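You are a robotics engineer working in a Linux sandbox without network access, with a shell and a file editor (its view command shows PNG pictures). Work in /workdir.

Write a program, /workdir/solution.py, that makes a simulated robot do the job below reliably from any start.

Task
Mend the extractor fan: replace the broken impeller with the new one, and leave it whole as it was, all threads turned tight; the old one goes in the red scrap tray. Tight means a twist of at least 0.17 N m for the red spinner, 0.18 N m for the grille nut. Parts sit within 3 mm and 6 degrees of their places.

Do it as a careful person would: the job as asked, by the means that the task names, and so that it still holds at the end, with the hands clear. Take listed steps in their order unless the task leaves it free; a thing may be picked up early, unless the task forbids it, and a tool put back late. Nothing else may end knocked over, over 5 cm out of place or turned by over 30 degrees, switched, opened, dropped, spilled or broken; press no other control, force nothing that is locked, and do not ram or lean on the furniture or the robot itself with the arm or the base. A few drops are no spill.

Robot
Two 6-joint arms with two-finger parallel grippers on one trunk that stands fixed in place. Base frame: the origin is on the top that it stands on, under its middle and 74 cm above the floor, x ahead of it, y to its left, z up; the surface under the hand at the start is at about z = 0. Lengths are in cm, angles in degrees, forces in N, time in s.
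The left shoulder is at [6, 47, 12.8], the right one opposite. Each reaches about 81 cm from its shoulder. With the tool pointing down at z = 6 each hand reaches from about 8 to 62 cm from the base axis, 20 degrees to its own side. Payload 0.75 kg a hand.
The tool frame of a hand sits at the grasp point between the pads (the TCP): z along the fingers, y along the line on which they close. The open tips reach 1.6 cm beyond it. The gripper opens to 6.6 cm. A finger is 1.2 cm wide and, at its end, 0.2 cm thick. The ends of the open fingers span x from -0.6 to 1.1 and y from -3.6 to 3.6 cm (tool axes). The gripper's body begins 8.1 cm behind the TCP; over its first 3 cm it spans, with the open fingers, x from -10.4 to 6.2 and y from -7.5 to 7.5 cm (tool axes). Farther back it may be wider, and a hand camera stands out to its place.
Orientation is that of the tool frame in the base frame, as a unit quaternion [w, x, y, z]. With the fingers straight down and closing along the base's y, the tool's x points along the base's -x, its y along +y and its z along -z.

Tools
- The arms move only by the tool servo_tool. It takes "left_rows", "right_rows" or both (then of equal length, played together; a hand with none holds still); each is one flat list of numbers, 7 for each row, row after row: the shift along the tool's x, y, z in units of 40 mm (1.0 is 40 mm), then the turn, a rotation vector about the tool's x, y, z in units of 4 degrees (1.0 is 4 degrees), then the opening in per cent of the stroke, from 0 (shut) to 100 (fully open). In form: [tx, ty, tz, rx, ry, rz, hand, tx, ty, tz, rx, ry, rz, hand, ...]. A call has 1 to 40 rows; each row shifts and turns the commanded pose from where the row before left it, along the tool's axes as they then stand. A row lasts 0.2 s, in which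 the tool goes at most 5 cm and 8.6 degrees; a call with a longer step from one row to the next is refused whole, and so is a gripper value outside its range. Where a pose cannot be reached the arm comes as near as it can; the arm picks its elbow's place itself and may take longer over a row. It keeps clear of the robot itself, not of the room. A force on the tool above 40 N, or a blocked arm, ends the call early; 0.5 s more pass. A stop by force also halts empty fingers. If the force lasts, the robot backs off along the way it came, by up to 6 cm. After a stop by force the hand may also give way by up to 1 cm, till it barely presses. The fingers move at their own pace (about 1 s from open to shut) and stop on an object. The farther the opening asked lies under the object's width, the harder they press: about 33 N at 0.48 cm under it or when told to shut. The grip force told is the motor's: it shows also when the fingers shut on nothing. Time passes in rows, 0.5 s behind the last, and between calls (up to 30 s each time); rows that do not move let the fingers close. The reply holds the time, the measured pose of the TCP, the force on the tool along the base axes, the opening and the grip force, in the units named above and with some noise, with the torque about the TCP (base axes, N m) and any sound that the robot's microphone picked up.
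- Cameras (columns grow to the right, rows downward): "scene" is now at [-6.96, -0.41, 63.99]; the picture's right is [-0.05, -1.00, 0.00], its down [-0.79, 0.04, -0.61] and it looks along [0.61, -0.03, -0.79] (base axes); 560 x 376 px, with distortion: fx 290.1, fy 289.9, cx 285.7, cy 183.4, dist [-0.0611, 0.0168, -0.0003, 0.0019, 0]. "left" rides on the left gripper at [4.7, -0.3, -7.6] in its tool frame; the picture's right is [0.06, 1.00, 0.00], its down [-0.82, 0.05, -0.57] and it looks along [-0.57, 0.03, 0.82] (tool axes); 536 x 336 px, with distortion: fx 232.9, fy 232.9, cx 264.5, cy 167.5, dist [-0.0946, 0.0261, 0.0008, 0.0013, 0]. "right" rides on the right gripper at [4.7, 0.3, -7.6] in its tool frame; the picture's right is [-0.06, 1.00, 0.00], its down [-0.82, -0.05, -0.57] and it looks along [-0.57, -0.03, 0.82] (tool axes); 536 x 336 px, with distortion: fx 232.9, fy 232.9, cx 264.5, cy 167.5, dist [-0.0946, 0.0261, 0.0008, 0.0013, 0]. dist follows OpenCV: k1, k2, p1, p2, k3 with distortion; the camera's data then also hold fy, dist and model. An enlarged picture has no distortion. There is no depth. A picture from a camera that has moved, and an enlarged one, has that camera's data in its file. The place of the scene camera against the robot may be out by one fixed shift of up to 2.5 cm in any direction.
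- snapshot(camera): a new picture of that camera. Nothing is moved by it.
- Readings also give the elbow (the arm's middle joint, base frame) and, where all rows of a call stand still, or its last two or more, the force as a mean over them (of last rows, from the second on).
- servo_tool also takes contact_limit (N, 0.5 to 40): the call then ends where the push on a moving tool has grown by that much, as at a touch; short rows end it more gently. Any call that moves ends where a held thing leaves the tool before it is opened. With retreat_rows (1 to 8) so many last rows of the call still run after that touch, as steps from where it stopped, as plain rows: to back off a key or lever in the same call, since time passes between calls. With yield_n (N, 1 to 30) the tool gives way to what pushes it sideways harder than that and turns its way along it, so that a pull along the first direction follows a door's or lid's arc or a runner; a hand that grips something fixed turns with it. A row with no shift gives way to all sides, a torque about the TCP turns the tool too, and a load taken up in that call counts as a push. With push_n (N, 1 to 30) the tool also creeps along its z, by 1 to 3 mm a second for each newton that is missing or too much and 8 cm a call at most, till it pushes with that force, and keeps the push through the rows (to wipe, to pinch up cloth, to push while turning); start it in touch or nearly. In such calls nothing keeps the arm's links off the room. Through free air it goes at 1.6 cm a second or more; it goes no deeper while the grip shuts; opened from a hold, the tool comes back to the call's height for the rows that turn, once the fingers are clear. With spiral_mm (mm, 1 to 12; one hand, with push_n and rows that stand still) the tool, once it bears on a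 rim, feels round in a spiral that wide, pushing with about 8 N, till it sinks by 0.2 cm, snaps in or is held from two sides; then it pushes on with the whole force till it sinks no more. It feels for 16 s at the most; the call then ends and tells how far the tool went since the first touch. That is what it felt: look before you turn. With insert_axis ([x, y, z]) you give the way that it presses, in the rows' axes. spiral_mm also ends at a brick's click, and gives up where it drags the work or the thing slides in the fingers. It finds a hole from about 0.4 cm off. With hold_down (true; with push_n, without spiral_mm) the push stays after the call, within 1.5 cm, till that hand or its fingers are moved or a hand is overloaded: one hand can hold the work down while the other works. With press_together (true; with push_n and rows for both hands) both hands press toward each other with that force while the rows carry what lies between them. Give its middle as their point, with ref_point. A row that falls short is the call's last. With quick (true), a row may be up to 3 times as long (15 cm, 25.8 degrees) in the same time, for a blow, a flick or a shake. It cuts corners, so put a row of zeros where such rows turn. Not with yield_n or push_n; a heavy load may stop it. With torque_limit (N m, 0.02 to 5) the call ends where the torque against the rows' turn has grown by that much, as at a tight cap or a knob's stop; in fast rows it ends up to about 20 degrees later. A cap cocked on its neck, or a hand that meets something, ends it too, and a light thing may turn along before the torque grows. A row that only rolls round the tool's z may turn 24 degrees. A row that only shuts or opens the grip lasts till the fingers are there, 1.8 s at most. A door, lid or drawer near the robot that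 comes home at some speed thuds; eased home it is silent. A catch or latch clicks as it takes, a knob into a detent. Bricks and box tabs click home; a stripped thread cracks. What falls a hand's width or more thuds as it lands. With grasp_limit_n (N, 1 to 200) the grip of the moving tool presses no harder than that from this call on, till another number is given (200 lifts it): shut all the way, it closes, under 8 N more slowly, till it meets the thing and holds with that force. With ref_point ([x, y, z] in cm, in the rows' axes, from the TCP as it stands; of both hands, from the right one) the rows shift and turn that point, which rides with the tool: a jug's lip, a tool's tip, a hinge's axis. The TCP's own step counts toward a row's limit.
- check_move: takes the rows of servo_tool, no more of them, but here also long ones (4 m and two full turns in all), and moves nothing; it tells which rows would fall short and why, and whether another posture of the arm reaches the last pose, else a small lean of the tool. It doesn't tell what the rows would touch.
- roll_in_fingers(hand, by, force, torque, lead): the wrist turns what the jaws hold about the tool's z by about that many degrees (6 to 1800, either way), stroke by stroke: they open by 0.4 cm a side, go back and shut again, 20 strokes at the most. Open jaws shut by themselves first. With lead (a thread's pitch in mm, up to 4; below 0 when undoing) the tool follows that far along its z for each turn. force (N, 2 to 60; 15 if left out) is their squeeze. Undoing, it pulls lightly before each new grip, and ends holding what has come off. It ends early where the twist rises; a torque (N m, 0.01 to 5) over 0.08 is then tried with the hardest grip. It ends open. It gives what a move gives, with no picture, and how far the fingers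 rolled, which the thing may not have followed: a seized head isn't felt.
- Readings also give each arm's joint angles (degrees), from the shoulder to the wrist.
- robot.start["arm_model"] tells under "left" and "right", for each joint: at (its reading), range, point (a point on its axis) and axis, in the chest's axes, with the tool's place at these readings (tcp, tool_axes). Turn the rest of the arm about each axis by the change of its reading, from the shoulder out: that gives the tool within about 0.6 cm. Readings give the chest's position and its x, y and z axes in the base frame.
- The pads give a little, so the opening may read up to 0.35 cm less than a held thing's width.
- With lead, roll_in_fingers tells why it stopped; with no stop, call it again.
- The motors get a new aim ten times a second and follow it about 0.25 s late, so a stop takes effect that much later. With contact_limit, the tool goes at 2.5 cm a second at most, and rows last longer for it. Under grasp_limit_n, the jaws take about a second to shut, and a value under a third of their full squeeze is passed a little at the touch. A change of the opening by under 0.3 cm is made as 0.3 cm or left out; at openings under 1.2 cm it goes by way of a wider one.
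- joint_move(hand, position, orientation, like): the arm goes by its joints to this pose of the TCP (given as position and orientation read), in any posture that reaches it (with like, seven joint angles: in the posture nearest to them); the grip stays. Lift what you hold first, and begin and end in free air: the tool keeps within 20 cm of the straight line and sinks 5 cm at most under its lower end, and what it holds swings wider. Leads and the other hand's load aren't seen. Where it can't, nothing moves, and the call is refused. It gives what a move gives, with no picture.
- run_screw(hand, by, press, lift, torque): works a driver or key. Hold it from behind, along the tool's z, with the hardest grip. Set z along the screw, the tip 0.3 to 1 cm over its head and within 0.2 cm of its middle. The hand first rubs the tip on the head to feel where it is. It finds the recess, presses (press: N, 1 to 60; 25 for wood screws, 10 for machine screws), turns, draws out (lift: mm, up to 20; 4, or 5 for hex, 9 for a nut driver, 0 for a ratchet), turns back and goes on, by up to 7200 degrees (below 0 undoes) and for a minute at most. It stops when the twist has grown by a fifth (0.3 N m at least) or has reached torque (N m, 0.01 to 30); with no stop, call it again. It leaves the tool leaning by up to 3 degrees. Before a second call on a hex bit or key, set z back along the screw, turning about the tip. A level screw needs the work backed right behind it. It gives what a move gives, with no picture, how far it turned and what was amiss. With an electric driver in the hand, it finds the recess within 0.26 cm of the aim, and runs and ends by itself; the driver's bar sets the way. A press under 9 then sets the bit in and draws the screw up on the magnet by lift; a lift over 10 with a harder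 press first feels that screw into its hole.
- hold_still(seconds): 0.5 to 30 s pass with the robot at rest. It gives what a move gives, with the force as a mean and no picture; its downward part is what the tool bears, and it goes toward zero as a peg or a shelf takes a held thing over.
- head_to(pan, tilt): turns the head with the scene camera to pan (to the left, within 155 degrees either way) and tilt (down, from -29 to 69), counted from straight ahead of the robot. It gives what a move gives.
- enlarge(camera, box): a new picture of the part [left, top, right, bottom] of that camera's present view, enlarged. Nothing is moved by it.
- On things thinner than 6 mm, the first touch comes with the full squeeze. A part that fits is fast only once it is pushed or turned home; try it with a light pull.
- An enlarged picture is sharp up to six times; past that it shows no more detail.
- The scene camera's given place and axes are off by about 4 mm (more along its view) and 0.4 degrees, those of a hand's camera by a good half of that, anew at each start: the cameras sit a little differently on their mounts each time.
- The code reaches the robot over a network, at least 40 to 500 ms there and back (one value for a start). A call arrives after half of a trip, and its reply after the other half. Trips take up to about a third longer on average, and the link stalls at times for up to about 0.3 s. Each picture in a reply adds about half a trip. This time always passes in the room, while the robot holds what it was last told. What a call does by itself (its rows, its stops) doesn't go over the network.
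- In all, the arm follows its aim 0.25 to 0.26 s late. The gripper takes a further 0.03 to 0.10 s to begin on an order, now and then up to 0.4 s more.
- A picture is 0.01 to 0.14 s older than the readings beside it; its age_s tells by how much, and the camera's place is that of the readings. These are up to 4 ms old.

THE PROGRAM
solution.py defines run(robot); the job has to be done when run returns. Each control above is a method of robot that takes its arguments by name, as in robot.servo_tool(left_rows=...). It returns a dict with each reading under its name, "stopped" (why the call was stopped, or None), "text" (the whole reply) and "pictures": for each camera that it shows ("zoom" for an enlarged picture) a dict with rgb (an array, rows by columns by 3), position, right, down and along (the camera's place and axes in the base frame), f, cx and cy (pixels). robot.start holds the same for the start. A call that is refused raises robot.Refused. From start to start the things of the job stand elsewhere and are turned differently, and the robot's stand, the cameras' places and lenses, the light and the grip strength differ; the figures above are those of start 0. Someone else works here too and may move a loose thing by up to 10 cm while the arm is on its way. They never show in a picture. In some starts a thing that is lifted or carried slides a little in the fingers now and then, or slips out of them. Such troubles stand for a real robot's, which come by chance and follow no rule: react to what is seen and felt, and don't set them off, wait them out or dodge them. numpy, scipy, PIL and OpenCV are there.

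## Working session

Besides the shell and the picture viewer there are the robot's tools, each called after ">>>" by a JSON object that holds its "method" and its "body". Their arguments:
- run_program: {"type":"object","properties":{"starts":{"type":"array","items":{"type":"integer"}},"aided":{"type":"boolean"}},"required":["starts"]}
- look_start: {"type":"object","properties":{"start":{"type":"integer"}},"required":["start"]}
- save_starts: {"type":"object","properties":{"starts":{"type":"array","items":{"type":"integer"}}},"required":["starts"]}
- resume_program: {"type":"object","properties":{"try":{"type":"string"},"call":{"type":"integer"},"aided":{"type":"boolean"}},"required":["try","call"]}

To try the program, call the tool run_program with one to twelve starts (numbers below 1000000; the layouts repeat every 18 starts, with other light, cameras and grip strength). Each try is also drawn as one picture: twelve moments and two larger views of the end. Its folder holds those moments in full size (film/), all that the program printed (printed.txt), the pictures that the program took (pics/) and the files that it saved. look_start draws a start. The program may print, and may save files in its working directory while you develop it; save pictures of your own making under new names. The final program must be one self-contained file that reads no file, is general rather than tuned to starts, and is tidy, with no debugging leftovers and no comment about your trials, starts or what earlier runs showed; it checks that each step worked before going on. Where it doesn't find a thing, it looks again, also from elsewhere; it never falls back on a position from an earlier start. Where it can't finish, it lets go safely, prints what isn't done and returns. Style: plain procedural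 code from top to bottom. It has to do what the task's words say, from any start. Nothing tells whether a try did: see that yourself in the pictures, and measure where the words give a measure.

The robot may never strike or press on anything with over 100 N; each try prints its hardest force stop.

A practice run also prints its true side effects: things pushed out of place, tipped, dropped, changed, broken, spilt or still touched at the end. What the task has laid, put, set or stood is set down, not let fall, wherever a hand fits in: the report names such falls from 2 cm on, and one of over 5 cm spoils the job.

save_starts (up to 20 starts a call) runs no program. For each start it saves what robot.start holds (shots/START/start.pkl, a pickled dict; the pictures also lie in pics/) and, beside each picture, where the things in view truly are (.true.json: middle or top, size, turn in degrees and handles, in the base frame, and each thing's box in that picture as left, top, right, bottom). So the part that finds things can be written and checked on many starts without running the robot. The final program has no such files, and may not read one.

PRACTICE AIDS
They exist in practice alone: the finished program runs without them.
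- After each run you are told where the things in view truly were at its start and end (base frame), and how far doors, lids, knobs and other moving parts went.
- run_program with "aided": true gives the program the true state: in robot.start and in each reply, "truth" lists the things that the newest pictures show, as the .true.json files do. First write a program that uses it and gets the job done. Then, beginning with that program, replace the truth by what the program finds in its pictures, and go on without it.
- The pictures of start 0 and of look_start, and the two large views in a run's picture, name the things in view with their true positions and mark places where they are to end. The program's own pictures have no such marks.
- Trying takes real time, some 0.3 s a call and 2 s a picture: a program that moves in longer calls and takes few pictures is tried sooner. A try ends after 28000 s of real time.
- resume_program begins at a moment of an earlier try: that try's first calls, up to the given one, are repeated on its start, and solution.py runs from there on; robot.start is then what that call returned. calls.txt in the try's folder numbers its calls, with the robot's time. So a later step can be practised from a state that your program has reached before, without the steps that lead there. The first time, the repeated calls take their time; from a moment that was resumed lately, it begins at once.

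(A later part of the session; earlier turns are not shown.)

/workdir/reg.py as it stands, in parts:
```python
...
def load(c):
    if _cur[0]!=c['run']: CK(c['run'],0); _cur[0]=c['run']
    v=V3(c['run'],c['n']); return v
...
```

```bash
cd /workdir; cat parts/g_handle.py parts/i_run.py parts/z_main.py
```

```text
# ---------------------------------------------------------------- finding things

def solid(thing):
    return np.vstack([thing.kind.outline, thing.kind.outline + thing.kind.height * UP])


def view_past(camera):
    """A picture in which the other hand, and what the hands hold, are marked as hidden."""
    view = look(camera)
    for hand in HANDS:
        M, held = inv(view.pose) @ tool(hand), S.arm[hand].held
        hulls = [] if hand == camera else finger_hulls(gap(hand)) + [np.vstack(BODY)]
        hulls += [apply(held.grasp, solid(held))] if held else []
        hide(view, M, [hull for hull in hulls if apply(M, hull)[:, 2].min() > 2])
    return view


def overlook(hand, target, distance):
    """Pictures of a place from one side after another."""
    for turn, more in ((30, 0), (110, 3), (-50, 3), (30, 10)):
        T = viewpoint(hand, target, turn, distance + more)
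        if T is not None:
            travel(hand, T, None if S.arm[hand].held else STROKE)
            yield view_past(hand)


def find_fan(hand):
    """Measures the fan from above, and gives that picture.  If it is gone, the head looks for it."""
    for _ in range(2):
        for view in overlook(hand, apply(fan(), [0, 0, 9]), 21):
            fit = seek_fan(view)
            if fit:
                note_fan(fit if S.grille.seated else by_studs(view, fit))
                return view
        clear_view()
        half = 87 if S.grille.seated else 42
        note_fan(survey(fan_kind(), 0, yaw_of(fan()) + np.arange(-half, half + 1, 3))[1])
    raise Trouble('the fan is not to be found')


def see_fan(hand):
    """Measures the fan from where the hand is.  None if it is not where it was."""
    return track_fan(view_past(hand), tool(hand)[:3, 3])


def fan_from_head():
    """Where the head sees the fan, which it can do while a wide thing blocks the hand's view."""
    fit = seek_fan(closer(look('scene'), apply(fan(), [0, 0, 7]), 19))
    return fit and fit.pose


def clear_view():
    for hand in HANDS:
        travel(hand, down((24, 46 * SIDE[hand], 30), 0))


def note_place(view, thing, pose, close=False):
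    """A thing that lies on the ground is taken as level.  Only a close picture tells its height."""
    if grounded(thing, pose):
        found, ray = pose[:3, 3], apply(pose, thing.kind.height * UP) - view.pose[:3, 3]
        z = found[2] if close else ground(thing, found)
        pose = level(*(found + ray * (z - found[2]) / ray[2]), yaw_of(pose))
    thing.pose = pose


def spy(view, thing, reach, middle=None, close=False):
    """Looks in a picture for a loose thing that lies as flat or as leaning as before, and notes its place."""
    kind = thing.kind
    for other in S.parts:
        if other is not thing and other.kind is kind:
            hide(view, inv(view.pose) @ place(other), [solid(other)])
    base = thing.pose if middle is None else level(*middle, yaw_of(thing.pose))
    flat = middle is not None or grounded(thing, base)
    yaws = [0] if kind.round else range(-9, 10, 3) if reach < 3 else range(-90, 90, 3)
    fit = search(seen_from(view, base), kind, np.zeros(3), reach, yaws, (1, 1, 0.2, 1, 1, 6) if flat else LOOSELY)
    if fit is None or fit.share < (kind.enough if close else kind.sure):
        return False
    pose = base @ (unturned(fit.pose) if close else fit.pose)
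    if flat and not grounded(thing, pose):
        return False
    note_place(view, thing, pose, close)
    return True


def spy_fallen(view, thing):
    """Looks in a picture for a thing that may have fallen onto the fan or against it."""
    fit = hunt(view, thing.kind, thing.pose[:3, 3] * [1, 1, 0], 12)
    if fit is None or fit.share < thing.kind.sure:
        return False
    turned = abs(yaw_of(inv(thing.pose) @ fit.pose)) > 90
    note_place(view, thing, fit.pose @ level(0, 0, 0, 180 * turned))
    return True


def find(hand, thing):
    """Looks for a loose thing where it was, then round about, then all over the table.  False if it has moved."""
    for view in overlook(hand, apply(thing.pose, thing.kind.height * UP), 29 if thing.fallen else 23):
        if spy(view, thing, 2.5):
            return True
        if spy(view, thing, 14) or thing.fallen and spy_fallen(view, thing):
            return False
    clear_view()
    before, tiles = thing.pose[:3, 3], [np.array([x, y, 0.3]) for x in (2, 20, 38) for y in (-28, 0, 28)]
    for middle in sorted(tiles, key=lambda tile: np.linalg.norm(tile - before)):
        note(S.robot.head_to(pan=float(heading(middle + [30, 0, 0])), tilt=66))
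        if spy(closer(look('scene'), middle, 14), thing, 17, middle):
            return np.linalg.norm(thing.pose[:3, 3] - before) < 1
    thing.fallen = thing is not S.tray
    raise Trouble('the %s is not to be found' % thing.name)


def see_filter(hand):
    """The filter's pose in the fan's frame; None if it is not in the fan."""
    view = find_fan(hand)
    fit = search(view, FILTER, place(S.filter)[:3, 3], 1.0, yaw_of(place(S.filter)) + np.arange(-90, 90, 3))
    return fit and inv(fan()) @ fit.pose


def locate(hand, thing):
    """Measures a thing from above.  False if it is not where it was."""
    if not thing.seated:
        return find(hand, thing)
    if thing is S.filter:
        pose = see_filter(hand)
        if pose is not None and abs(wrap(yaw_of(pose) - yaw_of(thing.seat), 180)) > 10:
            thing.seat = level(*thing.seat[:3, 3], yaw_of(pose))
        return pose is not None
    find_fan(hand)
    return True


def sight(hand, thing):
    """Measures a thing from close by, before it is gripped.  Of the grille, only the holes tell slot from slot."""
    if thing.seated:
        return see_fan(hand) is not None
    view = look(hand)
    if thing.kind.round:
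        view = closer(view, apply(thing.pose, thing.kind.height * UP), 3)
    if not spy(view, thing, 1.5, close=True):
        return False
    return thing is not S.grille or refine(view, HOLES, thing.pose, (0.1,) * 5 + (1,), 0.2).share > HOLES.enough


def check_hold(hand):
    """Measures how the held thing sits in the fingers.  False if it has slid out of sight or far askew."""
    thing = S.arm[hand].held
    kind = thing.kind
    view = look(hand)
    if kind.round:
        view = closer(view, apply(tool(hand) @ thing.grasp, kind.height * UP * 0.7), 0.9 * kind.width)
    view.pose = inv(thing.grasp) @ lens(hand)
    tilt = 0.5 if kind.round else 3.0
    spread = (0.5, 0.5, 0.15, tilt, tilt, 4)
    fits = [match(view, kind, np.eye(4), spread, slack) for slack in (0.15, 0.4)]
    fit = best_of(view, kind, fits) or search(view, kind, np.zeros(3), 1.2, spread=spread)
    if fit:
        thing.grasp = thing.grasp @ unturned(fit.pose)
    return fit is not None and tilt_of(thing.grasp) < 8


def see_stud(hand, thing):
    """The pose of a knob's seat, measured past the held knob; None if the fan is not where it was.
    The grille has play on its studs, so a nut's stud is measured by itself."""
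    view = view_past(hand)
    housing = track_fan(view, apply(fan(), thing.seat[:3, 3]))
    if housing is None:
        return None
    seat = fan() @ thing.seat
    if thing.kind is NUT:
        at = apply(housing.pose, thing.seat[:3, 3])
        stud = search(closer(view, at + 1.2 * UP, 1.5), STUD, at, 0.35, spread=(1, 1, 0.02, 0.05, 0.05, 1), keep=3)
        seat[:2, 3] = stud.pose[:2, 3] if stud else at[:2]
    return seat


# ---------------------------------------------------------------- taking and putting

def shut(hand, thing):
    stay(hand, 0, 5)
    return abs(gap(hand) - thing.kind.width) < 0.4


def mislay(thing, pose):
    thing.held, thing.seated, thing.fallen, thing.pose = False, False, True, pose


def lose(hand):
    """Notes that the held thing has fallen."""
    thing, S.arm[hand].held = S.arm[hand].held, None
    T = tool(hand) @ thing.grasp
    mislay(thing, level(*T[:2, 3], min(BOARD_TOP, ground(thing, T[:3, 3])), yaw_of(T)))
    raise Dropped('the %s has slipped out of the fingers' % thing.name)


def release(hand, thing):
    """Takes the load off, opens, and rises clear of the thing."""
    arm = S.arm[hand]
    arm.aim, arm.held, thing.held = arm.q.copy(), None, False
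    stay(hand)
    stay(hand, max(arm.opening, opening_for(thing)), 4)
    move(hand, within_reach(hand, raised(tool(hand), 3.0)), step=0.6)


def seat_for(hand, thing):
    """A thing's place in the fan.  All parts look the same after a half turn; the hand gets the easier one."""
    if abs(wrap(yaw_of(fan() @ thing.seat) - easy_yaw(hand, fan()))) > 90:
        thing.seat = thing.seat @ level(0, 0, 0, 180)
    return fan() @ thing.seat


def choose_grip(hand, thing):
    """The tool's pose for gripping a thing, or None.  The hand leans for a loose one that lies awkwardly."""
    if thing.seated:
        return tool_for(hand, thing, raised(seat_for(hand, thing), thing.rise))
    for lean in (0, 15, -15, 30, -30, 45, -45):
        for pose in (thing.pose, thing.pose @ level(0, 0, 0, 180)):
            goal = tool_for(hand, thing, pose, grasp_of(thing, lean))
            if goal is not None:
                thing.pose = pose
                return goal
    return None


def reach_round(hand, thing):
    """Brings the open fingers round a thing.  False if it was not where it had been seen."""
    goal = choose_grip(hand, thing) if locate(hand, thing) else None
    if goal is None:
        return False
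    before = place(thing)
    travel(hand, backed(goal, 3.0), opening_for(thing))
    thing.unseen = not sight(hand, thing) and not thing.unseen  # a second look from above is trusted alone
    if thing.unseen:
        return False
    goal = aligned(thing, place(thing), before) @ inv(before) @ goal
    settle(hand, backed(goal, 2.2), 0.12, 0.3, 4)
    if tilt_of(goal) > 3:
        move(hand, goal, step=0.3)
        left = 0.0
    else:
        left = max(0.0, sink(hand, goal))
    if left > 0.45:
        move(hand, raised(goal, 3.0), step=0.6)
        return False
    settle(hand, raised(goal, left), 0.08, 0.15, 4)
    return True


def take(hand, thing):
    """Grips a thing and draws it straight up, off whatever it sits on."""
    if not reach_round(hand, thing):
        return False
    if not (unscrew(hand, thing) if thing.seated and thing.kind.travel else shut(hand, thing)):
        release(hand, thing)
        return False
    T, pose = tool(hand), place(thing)
    thing.grasp = inv(T) @ aligned(thing, pose, T)
    thing.grasp[1, 3] = 0
    height = 1.5 + (thing.seated or thing.fallen) * (3.5 if thing is S.grille else thing.kind.entry)
    S.arm[hand].held, thing.held, thing.seated, thing.pose = thing, True, False, pose
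    move(hand, within_reach(hand, raised(T, height)), step=0.35)
    if tilt_of(pose) > 5:
        upright = raised(aloft(hand, level(*pose[:3, 3], yaw_of(T)) @ inv(thing.grasp)), thing.kind.radius / 2)
        move(hand, within_reach(hand, frame(upright[:3, 3], T[:3, :3])), within_reach(hand, upright), step=1.0)
    return True


def set_down(hand, thing, pose):
    """Sets the held thing down on a level place.  False if something was in the way."""
    goal = tool_for(hand, thing, pose, thing.grasp)
    if goal is None:
        return False
    travel(hand, raised(goal, 2.5))
    check_hold(hand)
    goal = level(*pose[:3, 3], yaw_of(goal @ thing.grasp)) @ inv(thing.grasp)
    move(hand, within_reach(hand, raised(goal, 2.1)), step=0.6)
    if sink(hand, raised(goal, -1.4)) > 2.6:
        return False
    T = tool(hand) @ thing.grasp
    thing.pose, thing.fallen = level(*T[:3, 3], yaw_of(T)), False
    release(hand, thing)
    return True


def park(hand, thing, hands=None):
    """Sets the held thing down on the first free place that takes it."""
    return any(set_down(hand, thing, pose) for pose in free_spots(thing, hands or [hand]))


def over_seat(hand, thing):
    """Takes the held thing to above its seat, and gives that seat's pose; None if it cannot be trusted."""
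    wide = thing.kind.radius > 2
    if np.linalg.norm((tool(hand) - fan() @ thing.seat)[:2, 3]) > 3:
        move(hand, aloft(hand, tool(hand)))
        seen = fan_from_head() if wide else None
        if seen is not None and np.abs(miss(seen, fan()) / [1.5, 1.5, 9, 9, 9, 8]).max() > 1:
            return None
    goal = tool_for(hand, thing, raised(seat_for(hand, thing), thing.kind.travel), thing.grasp)
    if goal is None:
        return None
    goal = raised(goal, 11.6 - thing.seat[2, 3]) if wide else raised(goal, 3) @ frame((-1.3, 0, 0))
    if np.linalg.norm((tool(hand) - goal)[:2, 3]) > 3:
        travel(hand, goal)
    elif not wide:
        move(hand, within_reach(hand, goal))
    return fan() @ thing.seat if wide else see_stud(hand, thing)


def mount(hand, thing):
    """Lowers the held thing onto its stud, shaft or ring.  False if it would not go on."""
    kind = thing.kind
    for shift in ((0, 0), (0, 0), (0.14, 0), (-0.14, 0), (0, 0.14), (0, -0.14)):
        seat = over_seat(hand, thing)
        if seat is None or not check_hold(hand):
            return False
        goal = frame(shift + (kind.travel,)) @ aligned(thing, seat, tool(hand) @ thing.grasp) @ inv(thing.grasp)
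        move(hand, within_reach(hand, raised(goal, kind.entry + 1.6)), step=0.8)
        hover(hand, raised(goal, kind.entry + 0.25))
        left = sink(hand, raised(goal, -0.2))
        if left < 0.48 or thing is S.filter:
            thing.seated, thing.tight, thing.rise = True, False, kind.travel
            release(hand, thing)
            return True
        move(hand, within_reach(hand, raised(goal, kind.entry + 1.5)), step=0.4)
    return False


def nudge(hand, thing):
    """Draws the filter by its tab a little to all sides, so that a rim that has caught on the ring drops in."""
    middle = raised(tool_for(hand, thing, place(thing)), 0.4)
    across = np.copysign(90, wrap(yaw_of(middle) - easy_yaw(hand, middle)))
    for turn, aside in [(0, 0)] + [(turn, aside) for turn in (across, 0) for aside in (0.17, -0.17, 0)]:
        goal = middle @ level(0, 0, 0, turn) @ frame((-PAD, aside, 0))
        move(hand, goal)
        settle(hand, goal, 0.06, 0.15, 3)
        stay(hand, 0, 6)
        stay(hand, 4.4, 4)
    release(hand, thing)


def bed_in(hand, thing):
    """The filter's ring is so low that only a picture tells whether the filter lies inside it."""
    if reach_round(hand, thing):
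        nudge(hand, thing)
    pose = see_filter(hand)
    if pose is not None:
        error = untwist(unturned(inv(thing.seat) @ pose))
        if np.linalg.norm(error[:2]) < 0.27 and abs(error[5]) < 4.5:
            return True
    mislay(thing, place(thing))
    return False


def carry(thing, target, put):
    """Takes a thing and has put(hand, thing) leave it at the pose that target() gives.  Where no hand can do
    that alone, the thing goes by way of a place between the arms; a fallen thing is first laid flat."""
    for _ in range(12):
        takers, putters = [[hand for hand in (S.main, S.helper) if tool_for(hand, thing, pose) is not None] or [S.main]
                           for pose in (place(thing), target())]
        hand = next((hand for hand in takers if hand in putters), takers[0])
        direct = hand in putters and not (thing.fallen and put is mount)
        rest(OTHER[hand])
        if direct and put is mount and thing.kind.radius > 2:
            find_fan(hand)
        try:
            if not take(hand, thing):
                continue
            if direct and put(hand, thing):
                return hand
            park(hand, thing, [hand] if hand in putters else HANDS)
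        except Dropped:
            continue
    raise Trouble('the %s could not be brought to its place' % thing.name)


# ---------------------------------------------------------------- the job

def part(name, kind, seat, pose=None):
    """A thing of the job.  Its seat is its pose in the fan's frame; pose counts while it lies elsewhere."""
    return SimpleNamespace(name=name, kind=kind, seat=seat, pose=pose, seated=pose is None, held=False, fallen=False,
                           unseen=False, tight=True, rise=0.0, spot=None)


def get_ready():
    """Calibrates arms and cameras on the fan, finds the other things, and plans where the parts will lie."""
    setup_calibration()
    S.nuts = [part('grille nut', NUT, level(0, y, 9.6, 0)) for y in (6.4, -6.4)]
    S.grille = part('grille', GRILLE, level(0, 0, 7.2, 0))
    S.filter = part('filter', FILTER, level(0, 0, 7.2, 90))
    S.spinner = part('spinner', SPINNER, level(0, 0, 5.5, 0))
    S.old = part('broken impeller', OLD_IMPELLER, level(0, 0, 2.9, 0))
    for hand in HANDS:
        rest(hand)
    view, fit = survey(CLOSED_FAN, 0, range(-90, 90, 4), (1, 1, 1.5, 0.5, 0.5, 6))
    note_fan(fit)
    absorb_fan(view, fit)
    for hand in HANDS:
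        calibrate(hand)
        rest(hand)
    view = closer(look('scene'), apply(fan(), [0, 0, 8]), 13)
    fit = fit_fan(view, 3, 3, (1, 1, 1, 0.5, 0.5, 3))
    if fit:
        absorb_fan(view, fit)
    S.home = fan()
    S.tray = part('scrap tray', TRAY, None, surveyed(TRAY, BOARD_TOP, range(-45, 45, 5)))
    S.board = surveyed(BOARD, 0, np.arange(-30, 30.1, 1.5), near=(S.home + S.tray.pose)[:3, 3] / 2)
    S.new = part('new impeller', NEW_IMPELLER, S.old.seat, surveyed(NEW_IMPELLER, BOARD_TOP, [0]))
    S.parts = [S.old, S.new, S.grille, S.filter, *S.nuts, S.spinner]
    S.main = 'left' if S.tray.pose[1, 3] < S.home[1, 3] else 'right'
    S.helper = OTHER[S.main]
    plan_spots()


def workable():
    """Whether the impellers can get to and from the fan: the helper reaches into it,
    or it stands clear of the rails and leaves room between the arms for handing them over."""
    at = fan()[:3, 3]
    if np.linalg.norm((at - S.arm[S.helper].points[1])[:2]) < 54:
        return True
    from_rails = -cv2.pointPolygonTest(np.float32(RAILS[:, :2]), tuple(apply(inv(S.board), at)[:2]), True)
    return from_rails > 6 and next(spots(S.old, HANDS, 1.75), None) is not None


def plan_spots():
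    """Chooses where the fan will stand during the work, and where its parts will lie."""
    home = S.x[SLOT['fan']].copy()
    S.bench = home[:2]
    for shift in (0, 1.5, 3, 4.5):
        S.x[SLOT['fan']] = home[0], home[1] + shift * SIDE[S.main], 0
        if workable():
            S.bench = fan()[:2, 3]
            break
    S.x[SLOT['fan']] = *S.bench, 0
    S.old.spot = next(spots(S.old, HANDS, 0.4), None)
    for thing in S.parts[2:]:
        thing.spot = free_spot(thing, [S.main])
    S.x[SLOT['fan']] = home


def remove(thing):
    face(thing)
    carry(thing, lambda: free_spot(thing, [S.main]), park)


def tray_floor():
    spy(look('scene'), S.tray, 14)
    return level(*S.tray.pose[:2, 3], TRAY_FLOOR, 0)


def scrap(thing):
    for _ in range(3):
        hand = carry(thing, tray_floor, lambda hand, held: set_down(hand, held, tray_floor()))
        find(hand, S.tray)
        find(hand, thing)
        if np.abs((inv(S.tray.pose) @ thing.pose)[:2, 3]).max() < 2:
            return
    raise Trouble('the %s is not in the tray' % thing.name)


def fasten(hand, thing):
    if thing is S.filter:
        return bed_in(hand, thing)
    return not thing.kind.travel or screw_on(hand, thing)


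def install(thing):
    for _ in range(3):
        face(thing)
        hand = carry(thing, lambda: seat_for(S.main, thing), mount)
        if fasten(hand, thing):
            return
    raise Trouble('the %s is not in its place' % thing.name)


def steps():
    """Outermost part first, and back in the reverse order."""
    covers = sorted(S.nuts, key=lambda nut: -SIDE[S.main] * place(nut)[1, 3]) + [S.grille, S.filter, S.spinner]
    return ([(remove, thing) for thing in covers] + [(scrap, S.old), (install, S.new)]
            + [(install, thing) for thing in reversed(covers)])


def let_go():
    """Puts down what a hand still holds, and takes both hands away."""
    for hand in HANDS:
        try:
            thing = S.arm[hand].held
            if thing is None:
                stay(hand, gap(hand) + 1.4, 4)
            else:
                park(hand, thing)
            rest(hand)
        except (Trouble, S.robot.Refused) as trouble:
            print('The %s hand could not get clear: %s' % (hand, trouble))


def persist(step, *arguments):
    """Does a step; after a mishap it lets go and begins that step anew."""
    for last in (False, False, True):
        try:
            return step(*arguments)
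        except (Trouble, S.robot.Refused, np.linalg.LinAlgError, cv2.error) as trouble:
            print('Mishap: %s' % trouble)
            let_go()
            if last or any(S.arm[hand].held for hand in HANDS):
                raise Trouble(trouble)


def finish():
    turn_fan(S.home, 0.3, 2)
    for hand in HANDS:
        rest(hand)


def run(robot):
    S.robot = robot
    setup_arms(robot.start)
    undone = ['the whole job']
    try:
        persist(get_ready)
        plan = steps()
        undone = ['%s the %s' % (step.__name__, thing.name) for step, thing in plan] + ['turn the fan back']
        for step in plan + [(finish,)]:
            persist(*step)
            del undone[0]
        print('The fan is mended.')
    except Trouble as trouble:
        print('Stopped: %s.  Not done: %s.' % (trouble, ', '.join(undone)))
```

```bash
cd /workdir; ls runs/028_start212 runs/028_start212/film; ls runs/028_start212/pics | wc -l; ls runs/028_start212/pics | head -20; cat runs/028_start212/printed.txt; head -30 runs/028_start212/calls.txt
```

```text
runs/028_start212:
calls.txt
film
film.png
pics
printed.txt
solution.py

runs/028_start212/film:
00_0s.png
01_68s.png
02_104s.png
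03_212s.png
04_419s.png
05_578s.png
06_773s.png
07_914s.png
08_1193s.png
09_1548s.png
10_1715s.png
11_1979s.png
368
000_left.json
000_left.png
000_right.json
000_right.png
000_scene.json
000_scene.png
004_scene.json
004_scene.png
006_left.json
006_left.png
009_left.json
009_left.png
011_left.json
011_left.png
014_left.json
014_left.png
016_left.json
016_left.png
019_left.json
019_left.png
The spinner has been turned on with 0.29 N m.
The grille nut has been turned on with 0.31 N m.
The grille nut has been turned on with 0.31 N m.
The fan is mended.
1 3.4 s servo_tool
2 6.0 s servo_tool
3 6.1 s snapshot
4 10.2 s servo_tool
5 10.3 s snapshot
6 12.8 s servo_tool
7 12.9 s snapshot
8 15.6 s servo_tool
9 15.7 s snapshot
10 18.4 s servo_tool
11 18.5 s snapshot
12 21.6 s servo_tool
13 21.7 s snapshot
14 24.2 s servo_tool
15 24.3 s snapshot
16 37.5 s servo_tool
17 41.0 s servo_tool
18 41.1 s snapshot
19 43.5 s servo_tool
20 43.7 s snapshot
21 46.4 s servo_tool
22 46.5 s snapshot
23 48.9 s servo_tool
24 49.0 s snapshot
25 52.1 s servo_tool
26 52.2 s snapshot
27 54.7 s servo_tool
28 54.8 s snapshot
29 67.1 s servo_tool
30 67.2 s snapshot
```

```bash
cd /workdir; cat parts/a_head.py parts/b_arm.py; cat m.py mont.py
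```

```text
"""Replaces the extractor fan's impeller.  Lengths are in cm, angles in degrees."""
from types import SimpleNamespace

import cv2
import numpy as np
from scipy.spatial.transform import Rotation

HANDS = ('left', 'right')
SIDE = {'left': 1, 'right': -1}
OTHER = {'left': 'right', 'right': 'left'}
JOINTS = [0, 1, 3, 4, 5, 6]           # the entries of a joint list that are real joints
STROKE = 6.6                          # full opening of a gripper
TIP = 1.5                             # the finger tips beyond the TCP
PAD = 0.25                            # the middle of a finger's pad, along the tool's x
WRIST = 20.0                          # the wrist's middle behind the TCP
REACH = 59.3                          # shoulder to wrist, short of a stretched arm
STICTION = np.array([0.32, 0.5, 0.45, 0.15, 0.15, 0.3])     # how far a joint rests behind its command
STIFFNESS = np.array([1.5, 3.9, 3.0, 1.5, 1.5, 0.3])        # N m per degree
SLOT = {'left': slice(0, 12), 'right': slice(12, 24), 'scene': slice(24, 30), 'fan': slice(30, 33)}
UP = np.array([0.0, 0.0, 1.0])

S = SimpleNamespace()                 # all that is known about the robot and the work


class Trouble(Exception):
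    """A step could not be done."""


class Dropped(Trouble):
    """A thing has slipped out of the fingers."""


# ---------------------------------------------------------------- poses

def rot(vector):
    return cv2.Rodrigues(np.radians(np.asarray(vector, float)))[0]


def rotvec(R):
    return np.degrees(Rotation.from_matrix(R).as_rotvec())


def frame(p=(0, 0, 0), R=None):
    T = np.eye(4)
    T[:3, 3] = p
    if R is not None:
        T[:3, :3] = R
    return T


def level(x, y, z, yaw):
    return frame((x, y, z), rot([0, 0, yaw]))


def twist(v):
    return frame(v[:3], rot(v[3:]))


def untwist(T):
    return np.r_[T[:3, 3], rotvec(T[:3, :3])]


def inv(T):
    return frame(-T[:3, :3].T @ T[:3, 3], T[:3, :3].T)


def apply(T, points):
    return np.asarray(points, float) @ T[:3, :3].T + T[:3, 3]


def miss(goal, T):
    """Shift and turn from T to goal, in the base axes."""
    return np.r_[goal[:3, 3] - T[:3, 3], rotvec(goal[:3, :3] @ T[:3, :3].T)]


def yaw_of(T):
    """Heading of a level thing, or of a hand that points down."""
    return np.degrees(np.arctan2(-T[0, 1], T[1, 1]))


def heading(v):
    return np.degrees(np.arctan2(v[1], v[0]))


def tilt_of(T):
    return np.degrees(np.arccos(min(1.0, abs(T[2, 2]))))


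def wrap(angle, period=360.0):
    return (angle + period / 2) % period - period / 2


def down(p, yaw):
    """The tool at p with the fingers straight down."""
    return frame(p, rot([0, 0, yaw]) @ np.diag([-1.0, 1.0, -1.0]))


def raised(T, dz):
    return frame((0, 0, dz)) @ T


def backed(T, distance):
    return T @ frame((0, 0, -distance))


def unturned(T):
    """T without its whole quarter turns."""
    return T @ level(0, 0, 0, wrap(yaw_of(T), 90) - yaw_of(T))


def altered(record, **changes):
    return SimpleNamespace(**{**vars(record), **changes})


def unit(v):
    return np.asarray(v, float) / np.linalg.norm(v)


def jacobian(function, size, step=0.01):
    base = function(np.zeros(size))
    return np.stack([(function(e * step) - base) / step for e in np.eye(size)], -1)


# ---------------------------------------------------------------- the arms

def forward(hand, q):
    """Tool pose and Jacobian at these joint angles."""
    arm = S.arm[hand]
    T, axes, points = np.eye(4), [], []
    for axis, point, angle in zip(arm.axes, arm.points, q - arm.zero):
        axes.append(T[:3, :3] @ axis)
        points.append(apply(T, point))
        R = rot(axis * angle)
        T = T @ frame(point - R @ point, R)
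    T = T @ arm.tool
    return T, np.vstack([np.radians(np.cross(axes, T[:3, 3] - points)).T, np.transpose(axes)])


def inverse(hand, goal, q):
    """Joint angles near q that put the tool at goal, or None."""
    for _ in range(40):
        T, J = forward(hand, q)
        error = miss(goal, T)
        if np.abs(error).max() < 1e-3:
            return q
        step = np.linalg.solve(J.T @ J + 1e-6 * np.eye(6), J.T @ error)
        q = q + step / max(1.0, np.abs(step).max() / 15)
    return None


def stretch(hand, T):
    return np.linalg.norm(T[:3, 3] - WRIST * T[:3, 2] - S.arm[hand].points[1])


def posture(hand, goal):
    """True joint angles for a true tool pose, or None if the arm can't take it."""
    arm = S.arm[hand]
    if stretch(hand, goal) > REACH:
        return None
    towards = goal[:3, 3] - WRIST * goal[:3, 2] - arm.points[1]
    q = np.array([-SIDE[hand] * np.degrees(np.arctan2(towards[1], towards[0])), 10, 90, 0, 80, 0.0])
    T = forward(hand, q)[0]
    q[5] = np.sign(forward(hand, q)[1][3:, 5] @ T[:3, 2]) * rotvec(T[:3, :3].T @ goal[:3, :3])[2]
    q = inverse(hand, goal, q)
    if q is None:
        return None
    q[5] = wrap(q[5] - offsets(hand)[5]) + offsets(hand)[5]
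    read = q - offsets(hand)
    return q if np.all(read > arm.limits[:, 0] + 3) and np.all(read < arm.limits[:, 1] - 3) else None


def offsets(hand):
    """True minus read joint angles, as calibrated."""
    return S.x[SLOT[hand]][:6]


def tool(hand):
    """Where the tool truly is."""
    return forward(hand, S.arm[hand].q + offsets(hand))[0]


def gap(hand):
    return S.now[hand + '_finger_gap']


def note(reply):
    """Takes in a reply's readings; the pose refines the coarsely rounded joint angles."""
    S.now = reply
    for hand in HANDS:
        w, x, y, z = reply[hand + '_orientation']
        read = frame(reply[hand + '_position'], Rotation.from_quat([x, y, z, w]).as_matrix())
        q = np.array(reply[hand + '_joint angles'])[JOINTS]
        T, J = forward(hand, q)
        weight = 1 / np.array([0.012] * 3 + [0.06] * 3)
        A = np.vstack([J * weight[:, None], np.eye(6) / 0.035])
        S.arm[hand].q = q + np.linalg.lstsq(A, np.r_[miss(read, T) * weight, np.zeros(6)], rcond=None)[0]
    return reply


def anchor(hand):
    """After a stop the command lies where the arm is."""
    arm = S.arm[hand]
    arm.command, arm.aim = arm.q.copy(), arm.q.copy()
    arm.ahead, arm.behind = STICTION.copy(), -STICTION


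def setup_arms(start):
    S.arm = {}
    chest = np.array(start['chest position'])
    for hand in HANDS:
        model = start['arm_model'][hand]
        T = frame(model['tcp'] + chest, Rotation.from_matrix(np.transpose(model['tool_axes'])).as_matrix())
        axes, points = [unit(model['axis'][j]) for j in JOINTS], np.array(model['point'])[JOINTS] + chest
        axes[5], points[5] = T[:3, 2] * np.sign(axes[5] @ T[:3, 2]), T[:3, 3]      # the last joint rolls the tool
        S.arm[hand] = SimpleNamespace(axes=axes, points=points, zero=np.array(model['at'])[JOINTS], tool=T,
                                      limits=np.array(model['range'])[JOINTS], opening=STROKE, held=None)
    note(start)
    for hand in HANDS:
        anchor(hand)
        S.arm[hand].mount = inv(forward(hand, S.arm[hand].q)[0]) @ read_pose(start['pictures'][hand])


def play(hand, commands, opening=None, **options):
    """Sends joint commands as rows.  False if the call was cut short."""
    arm = S.arm[hand]
    if opening is not None:
        arm.opening = float(np.clip(opening, 0, STROKE))
    steps, q = [], arm.command
    for goal in commands:
        step = untwist(inv(forward(hand, q)[0]) @ forward(hand, goal)[0])
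        rolling = np.abs((goal - q)[:5]).max() < 1e-9
        parts = int(max(np.linalg.norm(step[:3]) / 4.5, np.linalg.norm(step[3:]) / (23 if rolling else 8))) + 1
        steps += [q + (goal - q) * (k + 1) / parts for k in range(parts)]
        q = goal
    for first in range(0, len(steps), 40):
        rows, T = [], forward(hand, arm.command)[0]
        for q in steps[first:first + 40]:
            following = forward(hand, q)[0]
            rows += [round(float(v), 6) for v in untwist(inv(T) @ following) / 4] + [100 * arm.opening / STROKE]
            T = following
        reply = note(S.robot.servo_tool(**{hand + '_rows': rows}, **options))
        arm.command = q.copy()
        cut_short = reply['stopped'] or 'out of reach' in reply['text']
        if cut_short:
            anchor(hand)
        if arm.held and gap(hand) < arm.held.kind.width - 0.6:
            lose(hand)
        if cut_short:
            return False
    return True


def follow(hand, path, opening=None, free=True, **options):
    """Runs through read joint angles, leading each joint by the lag that its friction causes.
    In free air that lag is learnt."""
    arm = S.arm[hand]
    before, last, way, commands = arm.q, arm.q, np.zeros(6), []
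    for q in path:
        moving = np.abs(q - last) > 0.03
        way, last = np.where(moving, np.sign(q - last), way), np.where(moving, q, last)
        commands.append(q + np.where(way > 0, arm.ahead, np.where(way < 0, arm.behind, (arm.ahead + arm.behind) / 2)))
    if not play(hand, commands + commands[-1:], opening, **options):
        return False
    arm.aim = path[-1]
    if not free:
        return True
    lag = arm.command - arm.q
    wanted = np.where(way > 0, arm.ahead, arm.behind)
    change = np.clip(lag - wanted, -0.4, 0.4) * np.abs(way)
    far = np.abs(path[-1] - before) > 3
    arm.ahead = arm.ahead + change * np.where(way > 0, 0.85, 0.5 * far)
    arm.behind = arm.behind + change * np.where(way < 0, 0.85, 0.5 * far)
    middle = (arm.ahead + arm.behind) / 2
    half = np.clip((arm.ahead - arm.behind) / 2, 0.4 * STICTION, 2.0 * STICTION)
    arm.ahead, arm.behind = middle + half, middle - half
    return True


def line(hand, goal, start=None, step=2.5):
    """Read joint angles along a straight line to a true pose."""
    first = S.arm[hand].q + offsets(hand) if start is None else start + offsets(hand)
    last = posture(hand, goal)
    if last is None:
        raise Trouble('the %s hand cannot reach %s' % (hand, np.round(goal[:3, 3])))
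    p = forward(hand, first)[0][:3, 3]
    count = int(max(np.linalg.norm(goal[:3, 3] - p) / step, np.abs(last - first).max() / 7)) + 1
    path = []
    for share in (np.arange(count) + 1) / count:
        q = first + (last - first) * share
        on_line = inverse(hand, frame(p + (goal[:3, 3] - p) * share, forward(hand, q)[0][:3, :3]), q)
        path.append((q if on_line is None else on_line) - offsets(hand))
    return path


def move(hand, *goals, opening=None, step=2.5):
    path = []
    for goal in goals:
        path += line(hand, goal, path[-1] if path else None, step)
    if not follow(hand, path, opening):
        raise Trouble('the %s arm was stopped: %s' % (hand, S.now['stopped'] or 'out of reach'))


def settle(hand, goal, within=0.05, height=0.12, tries=8):
    """Trims the pose in free air; the smallest errors are left to the wrist, which sticks least."""
    arm = S.arm[hand]
    weight = 1 / np.array([within, within, height, 0.5, 0.5, 0.35])
    for _ in range(tries):
        T, J = forward(hand, arm.q + offsets(hand))
        error = miss(goal, T)
        if np.abs(error * weight).max() < 1 and np.linalg.norm(error[:2]) < within:
            return True
        used = (np.abs(np.linalg.solve(J, error)) > [0.09, 0.12, 0.15, 0, 0, 0.1])
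        step = np.zeros(6)
        step[used] = np.linalg.lstsq(J[:, used] * weight[:, None], error * weight, rcond=None)[0]
        follow(hand, [arm.q + step])
    return False


def dip(hand, goal, drop, **options):
    """One step down, over goal.  The wrist alone mends place and heading, so that no stiffer joint turns back."""
    arm = S.arm[hand]
    T, J = forward(hand, arm.q + offsets(hand))
    step = np.linalg.solve(J, [0, 0, -drop, 0, 0, 0])
    error = miss(goal, T)
    step[3:5] += np.linalg.solve(J[:2, 3:5], np.clip(error[:2], -0.2, 0.2))
    if abs(error[5] - J[5] @ step) > 0.5:
        step[5] += np.clip((error[5] - J[5] @ step) * J[5, 5], -2, 2)
    count = int(drop / 0.15) + 1
    return follow(hand, [arm.q + step * (k + 1) / count for k in range(count)], **options)


def hover(hand, goal):
    """Comes down to just over goal, and as exactly as the arm can."""
    settle(hand, raised(goal, 1.0), 0.1, 0.25, 4)
    for _ in range(9):
        error = miss(goal, tool(hand))
        if error[2] > -0.1 and np.linalg.norm(error[:2]) < 0.035:
            return
        dip(hand, goal, 0 if error[2] > -0.1 else min(0.3, -error[2]))


def sink(hand, goal):
    """Lowers the tool gently to goal, or till it meets something.  Gives the way that was left."""
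    left, first = -miss(goal, tool(hand))[2], True
    while left > 0.2:
        dip(hand, goal, min(0.6, left), free=False, contact_limit=10)
        before, left = left, -miss(goal, tool(hand))[2]
        if before - left < 0.15 and not first:              # the joints' friction alone may end the first step
            break
        first = False
    S.arm[hand].aim = S.arm[hand].q.copy()
    return left


def stay(hand, opening=None, rows=2, **options):
    """Stands at the last aim, with the command in the middle of the friction band; sets the opening."""
    arm = S.arm[hand]
    play(hand, [arm.aim + (arm.ahead + arm.behind) / 2] * rows, opening, **options)


def roll(hand, by, opening=None, rate=22.0, pause=0, **options):
    """Turns the wrist alone, clockwise as seen from above, and pauses for so many rows."""
    arm = S.arm[hand]
    turn = np.r_[np.zeros(5), -SIDE[hand] * by]
    count = int(abs(by) / rate) + 1
    arm.aim = arm.aim + turn
    return play(hand, [arm.command + turn * min(1, (k + 1) / count) for k in range(count + pause)], opening, **options)


def press(hand, force, rows=4):
    """Leans straight down on what the tool touches, by commanding the joints beyond it."""
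    arm = S.arm[hand]
    torque = -force * forward(hand, arm.q + offsets(hand))[1][2] * 0.01 / np.radians(1)
    first, last = arm.command, arm.aim + (arm.ahead + arm.behind) / 2 + torque / STIFFNESS
    return play(hand, [first + (last - first) * (k + 1) / rows for k in range(rows)])
# m.py cols scale run:n ... montage of views from several runs
import sys,glob
from rd import *
from PIL import Image, ImageDraw
cols=int(sys.argv[1]); sc=float(sys.argv[2]); sel=[]
for a in sys.argv[3:]:
    r,n=a.split(':'); r=r if '_' in r else glob.glob(f'runs/*_start{r}')[-1].split('/')[-1] if 0 else (r if '_' in r else sorted(glob.glob(f'runs/*_start{r}'))[-1].split('/')[-1])
    for k in n.split(','): sel+=glob.glob(f'runs/{r}/views/{int(k):04d}_*.pkz')
w,h=int(560*sc),int(376*sc)
if all('scene' not in f for f in sel): w,h=int(536*sc),int(336*sc)
W=Image.new('RGB',(w*cols,h*((len(sel)+cols-1)//cols)))
for k,f in enumerate(sel):
    im=Image.fromarray(view(f).rgb); im=im.resize((int(im.width*sc),int(im.height*sc)),Image.LANCZOS)
    d=ImageDraw.Draw(im); d.rectangle([0,0,100,11],fill='black'); d.text((2,0),f.split('/')[1].split('start')[1]+' '+f.split('/')[-1][:-4],fill='yellow')
    W.paste(im,((k%cols)*w,(k//cols)*h))
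W.save('tmp/a.png')
import sys, glob
from PIL import Image, ImageDraw
def mont(fs, out, cols=3, scale=1.0):
    ims=[Image.open(f).convert('RGB') for f in fs]
    w=int(max(i.width for i in ims)*scale); h=int(max(i.height for i in ims)*scale)
    W=Image.new('RGB',(w*cols,h*((len(ims)+cols-1)//cols)))
    for k,(im,f) in enumerate(zip(ims,fs)):
        im=im.resize((int(im.width*scale),int(im.height*scale)),Image.LANCZOS)
        d=ImageDraw.Draw(im); d.rectangle([0,0,90,11],fill='black'); d.text((2,0),f.split('/')[-1][:-4],fill='yellow')
        W.paste(im,((k%cols)*w,(k//cols)*h))
    W.save(out)
if __name__=='__main__':
    out=sys.argv[1]; cols=int(sys.argv[2]); scale=float(sys.argv[3])
    mont(sys.argv[4:],out,cols,scale)
```

View /workdir/runs/028_start212/film.png

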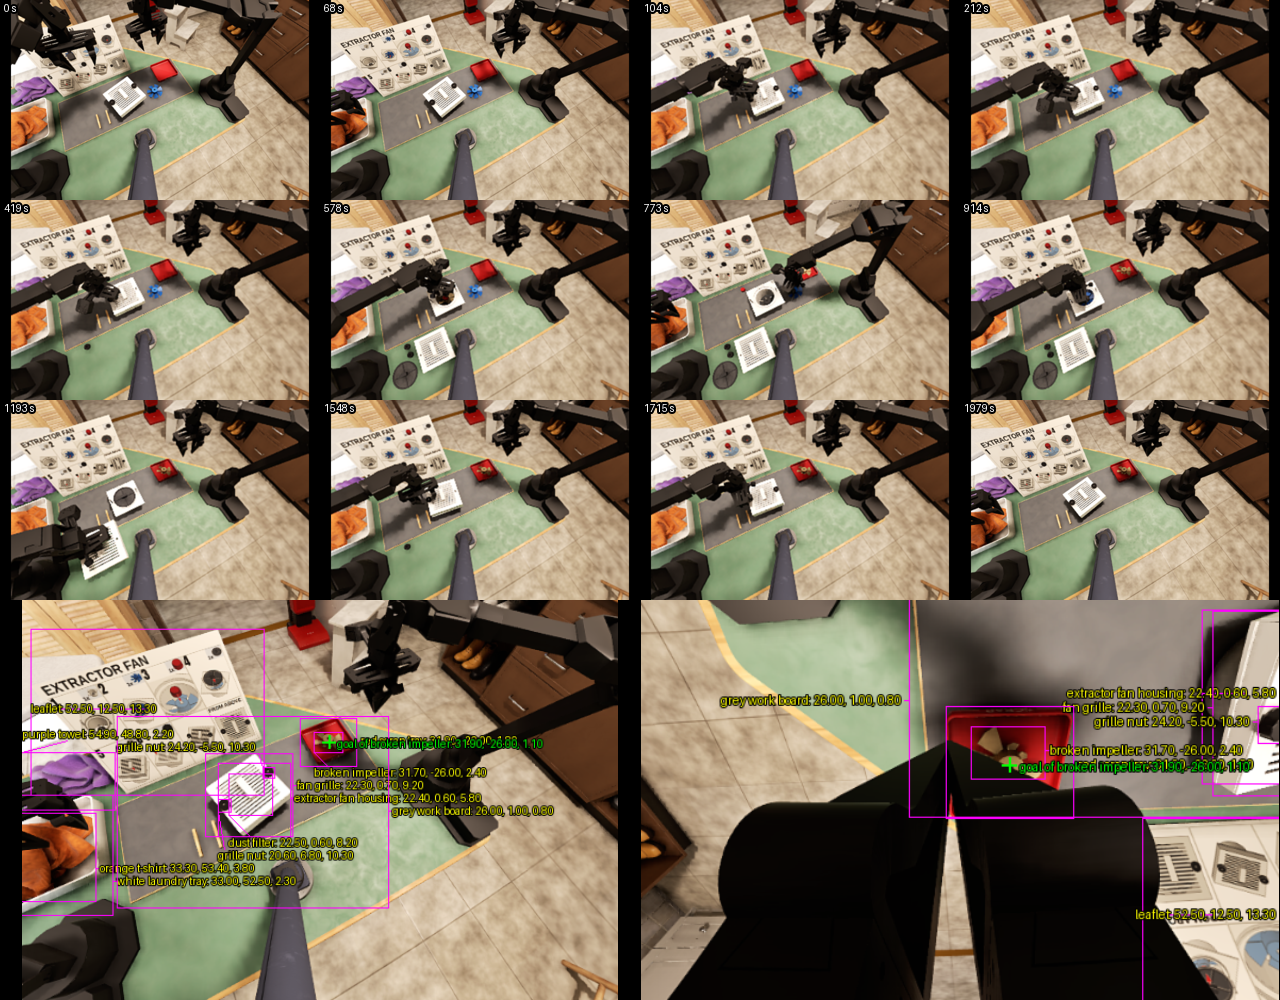

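```bash
cd /workdir; cat > tmp/hidden.py <<'EOF'
# montage: for each unaided run, the last hand picture that shows the red spinner amid blue blades
import sys, glob, json, numpy as np, cv2
from PIL import Image, ImageDraw
run=sys.argv[1]; tiles=[]
for d in sorted(glob.glob(f'runs/{run}_start*')):
    best=None
    for f in sorted(glob.glob(d+'/pics/*_left.png')+glob.glob(d+'/pics/*_right.png'), key=lambda f:int(f.split('/')[-1].split('_')[0])):
        meta=json.load(open(f[:-4]+'.json'))
        if meta['position'][2]<22: continue
        im=np.array(Image.open(f).convert('RGB')); hsv=cv2.cvtColor(im,cv2.COLOR_RGB2HSV).astype(int)
        red=((hsv[...,0]<8)|(hsv[...,0]>170))&(hsv[...,1]>140)&(hsv[...,2]>70)
        blue=(hsv[...,0]>95)&(hsv[...,0]<125)&(hsv[...,1]>90)&(hsv[...,2]>25)
        n,lab,st,c=cv2.connectedComponentsWithStats(red.astype('uint8'))
        for k in range(1,n):
            if 300<st[k,4]<1300:
                x,y=map(int,c[k]); b=blue[max(0,y-45):y+45,max(0,x-45):x+45].sum()
                if b>900: best=(f,x,y)
    if best is None: print(d,'none'); continue
    f,x,y=best
    im=Image.open(f).convert('RGB').crop((x-75,y-60,x+75,y+75)).resize((300,270),Image.LANCZOS)
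    dr=ImageDraw.Draw(im); dr.rectangle([0,0,120,11],fill='black'); dr.text((2,0),d.split('start')[1]+' '+f.split('/')[-1][:-4],fill='yellow'); tiles.append(im)
W=Image.new('RGB',(300*4,270*((len(tiles)+3)//4)))
for k,t in enumerate(tiles): W.paste(t,((k%4)*300,(k//4)*270))
W.save('tmp/hidden.png')
EOF
python3 tmp/hidden.py 028; cat tmp/tq3.py | head -60
```

```text
import sys; sys.path.insert(0,'.')
from lib import *
import re
run,k=sys.argv[1],int(sys.argv[2]); CK(run,k)
c={n:r for n,_,_,r in calls(run)}; kk=-1; rows=[]
for l in open(f'runs/{run}/log.txt'):
    w=l.split()
    if len(w)>2 and w[1]=='=====': kk=int(w[2]); continue
    if kk==k and len(w)>1 and w[1] in('felt_twist','twist_stroke'):
        n=int(w[0]); r=c[n]; note(r); T=tool('left')
        if w[1]=='twist_stroke': rows.append('--- stroke end'); continue
        t=r['truth']; o=sorted([o for o in t if 'grille nut' in o['name'] and 'centre' in o],key=lambda o:np.linalg.norm(np.array(o['centre'][:2])-T[:2,3]))[0]; h=[o for o in t if 'housing' in o['name'] and 'centre' in o][0]
        rows.append('%d M%s F%s gap%.2f tool%s y%.0f nut%s y%d hous y%d t%d'%(n,r['left_moment'],np.round(r['left_wrist_force']).astype(int),r['left_finger_gap'],np.round(T[:3,3],2),yaw_of(T),o['centre'],o['yaw']-h['yaw'],h['yaw'],h['tilt']))
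a,b=int(sys.argv[3]),int(sys.argv[4]); print('\n'.join(rows[a:b]))
```

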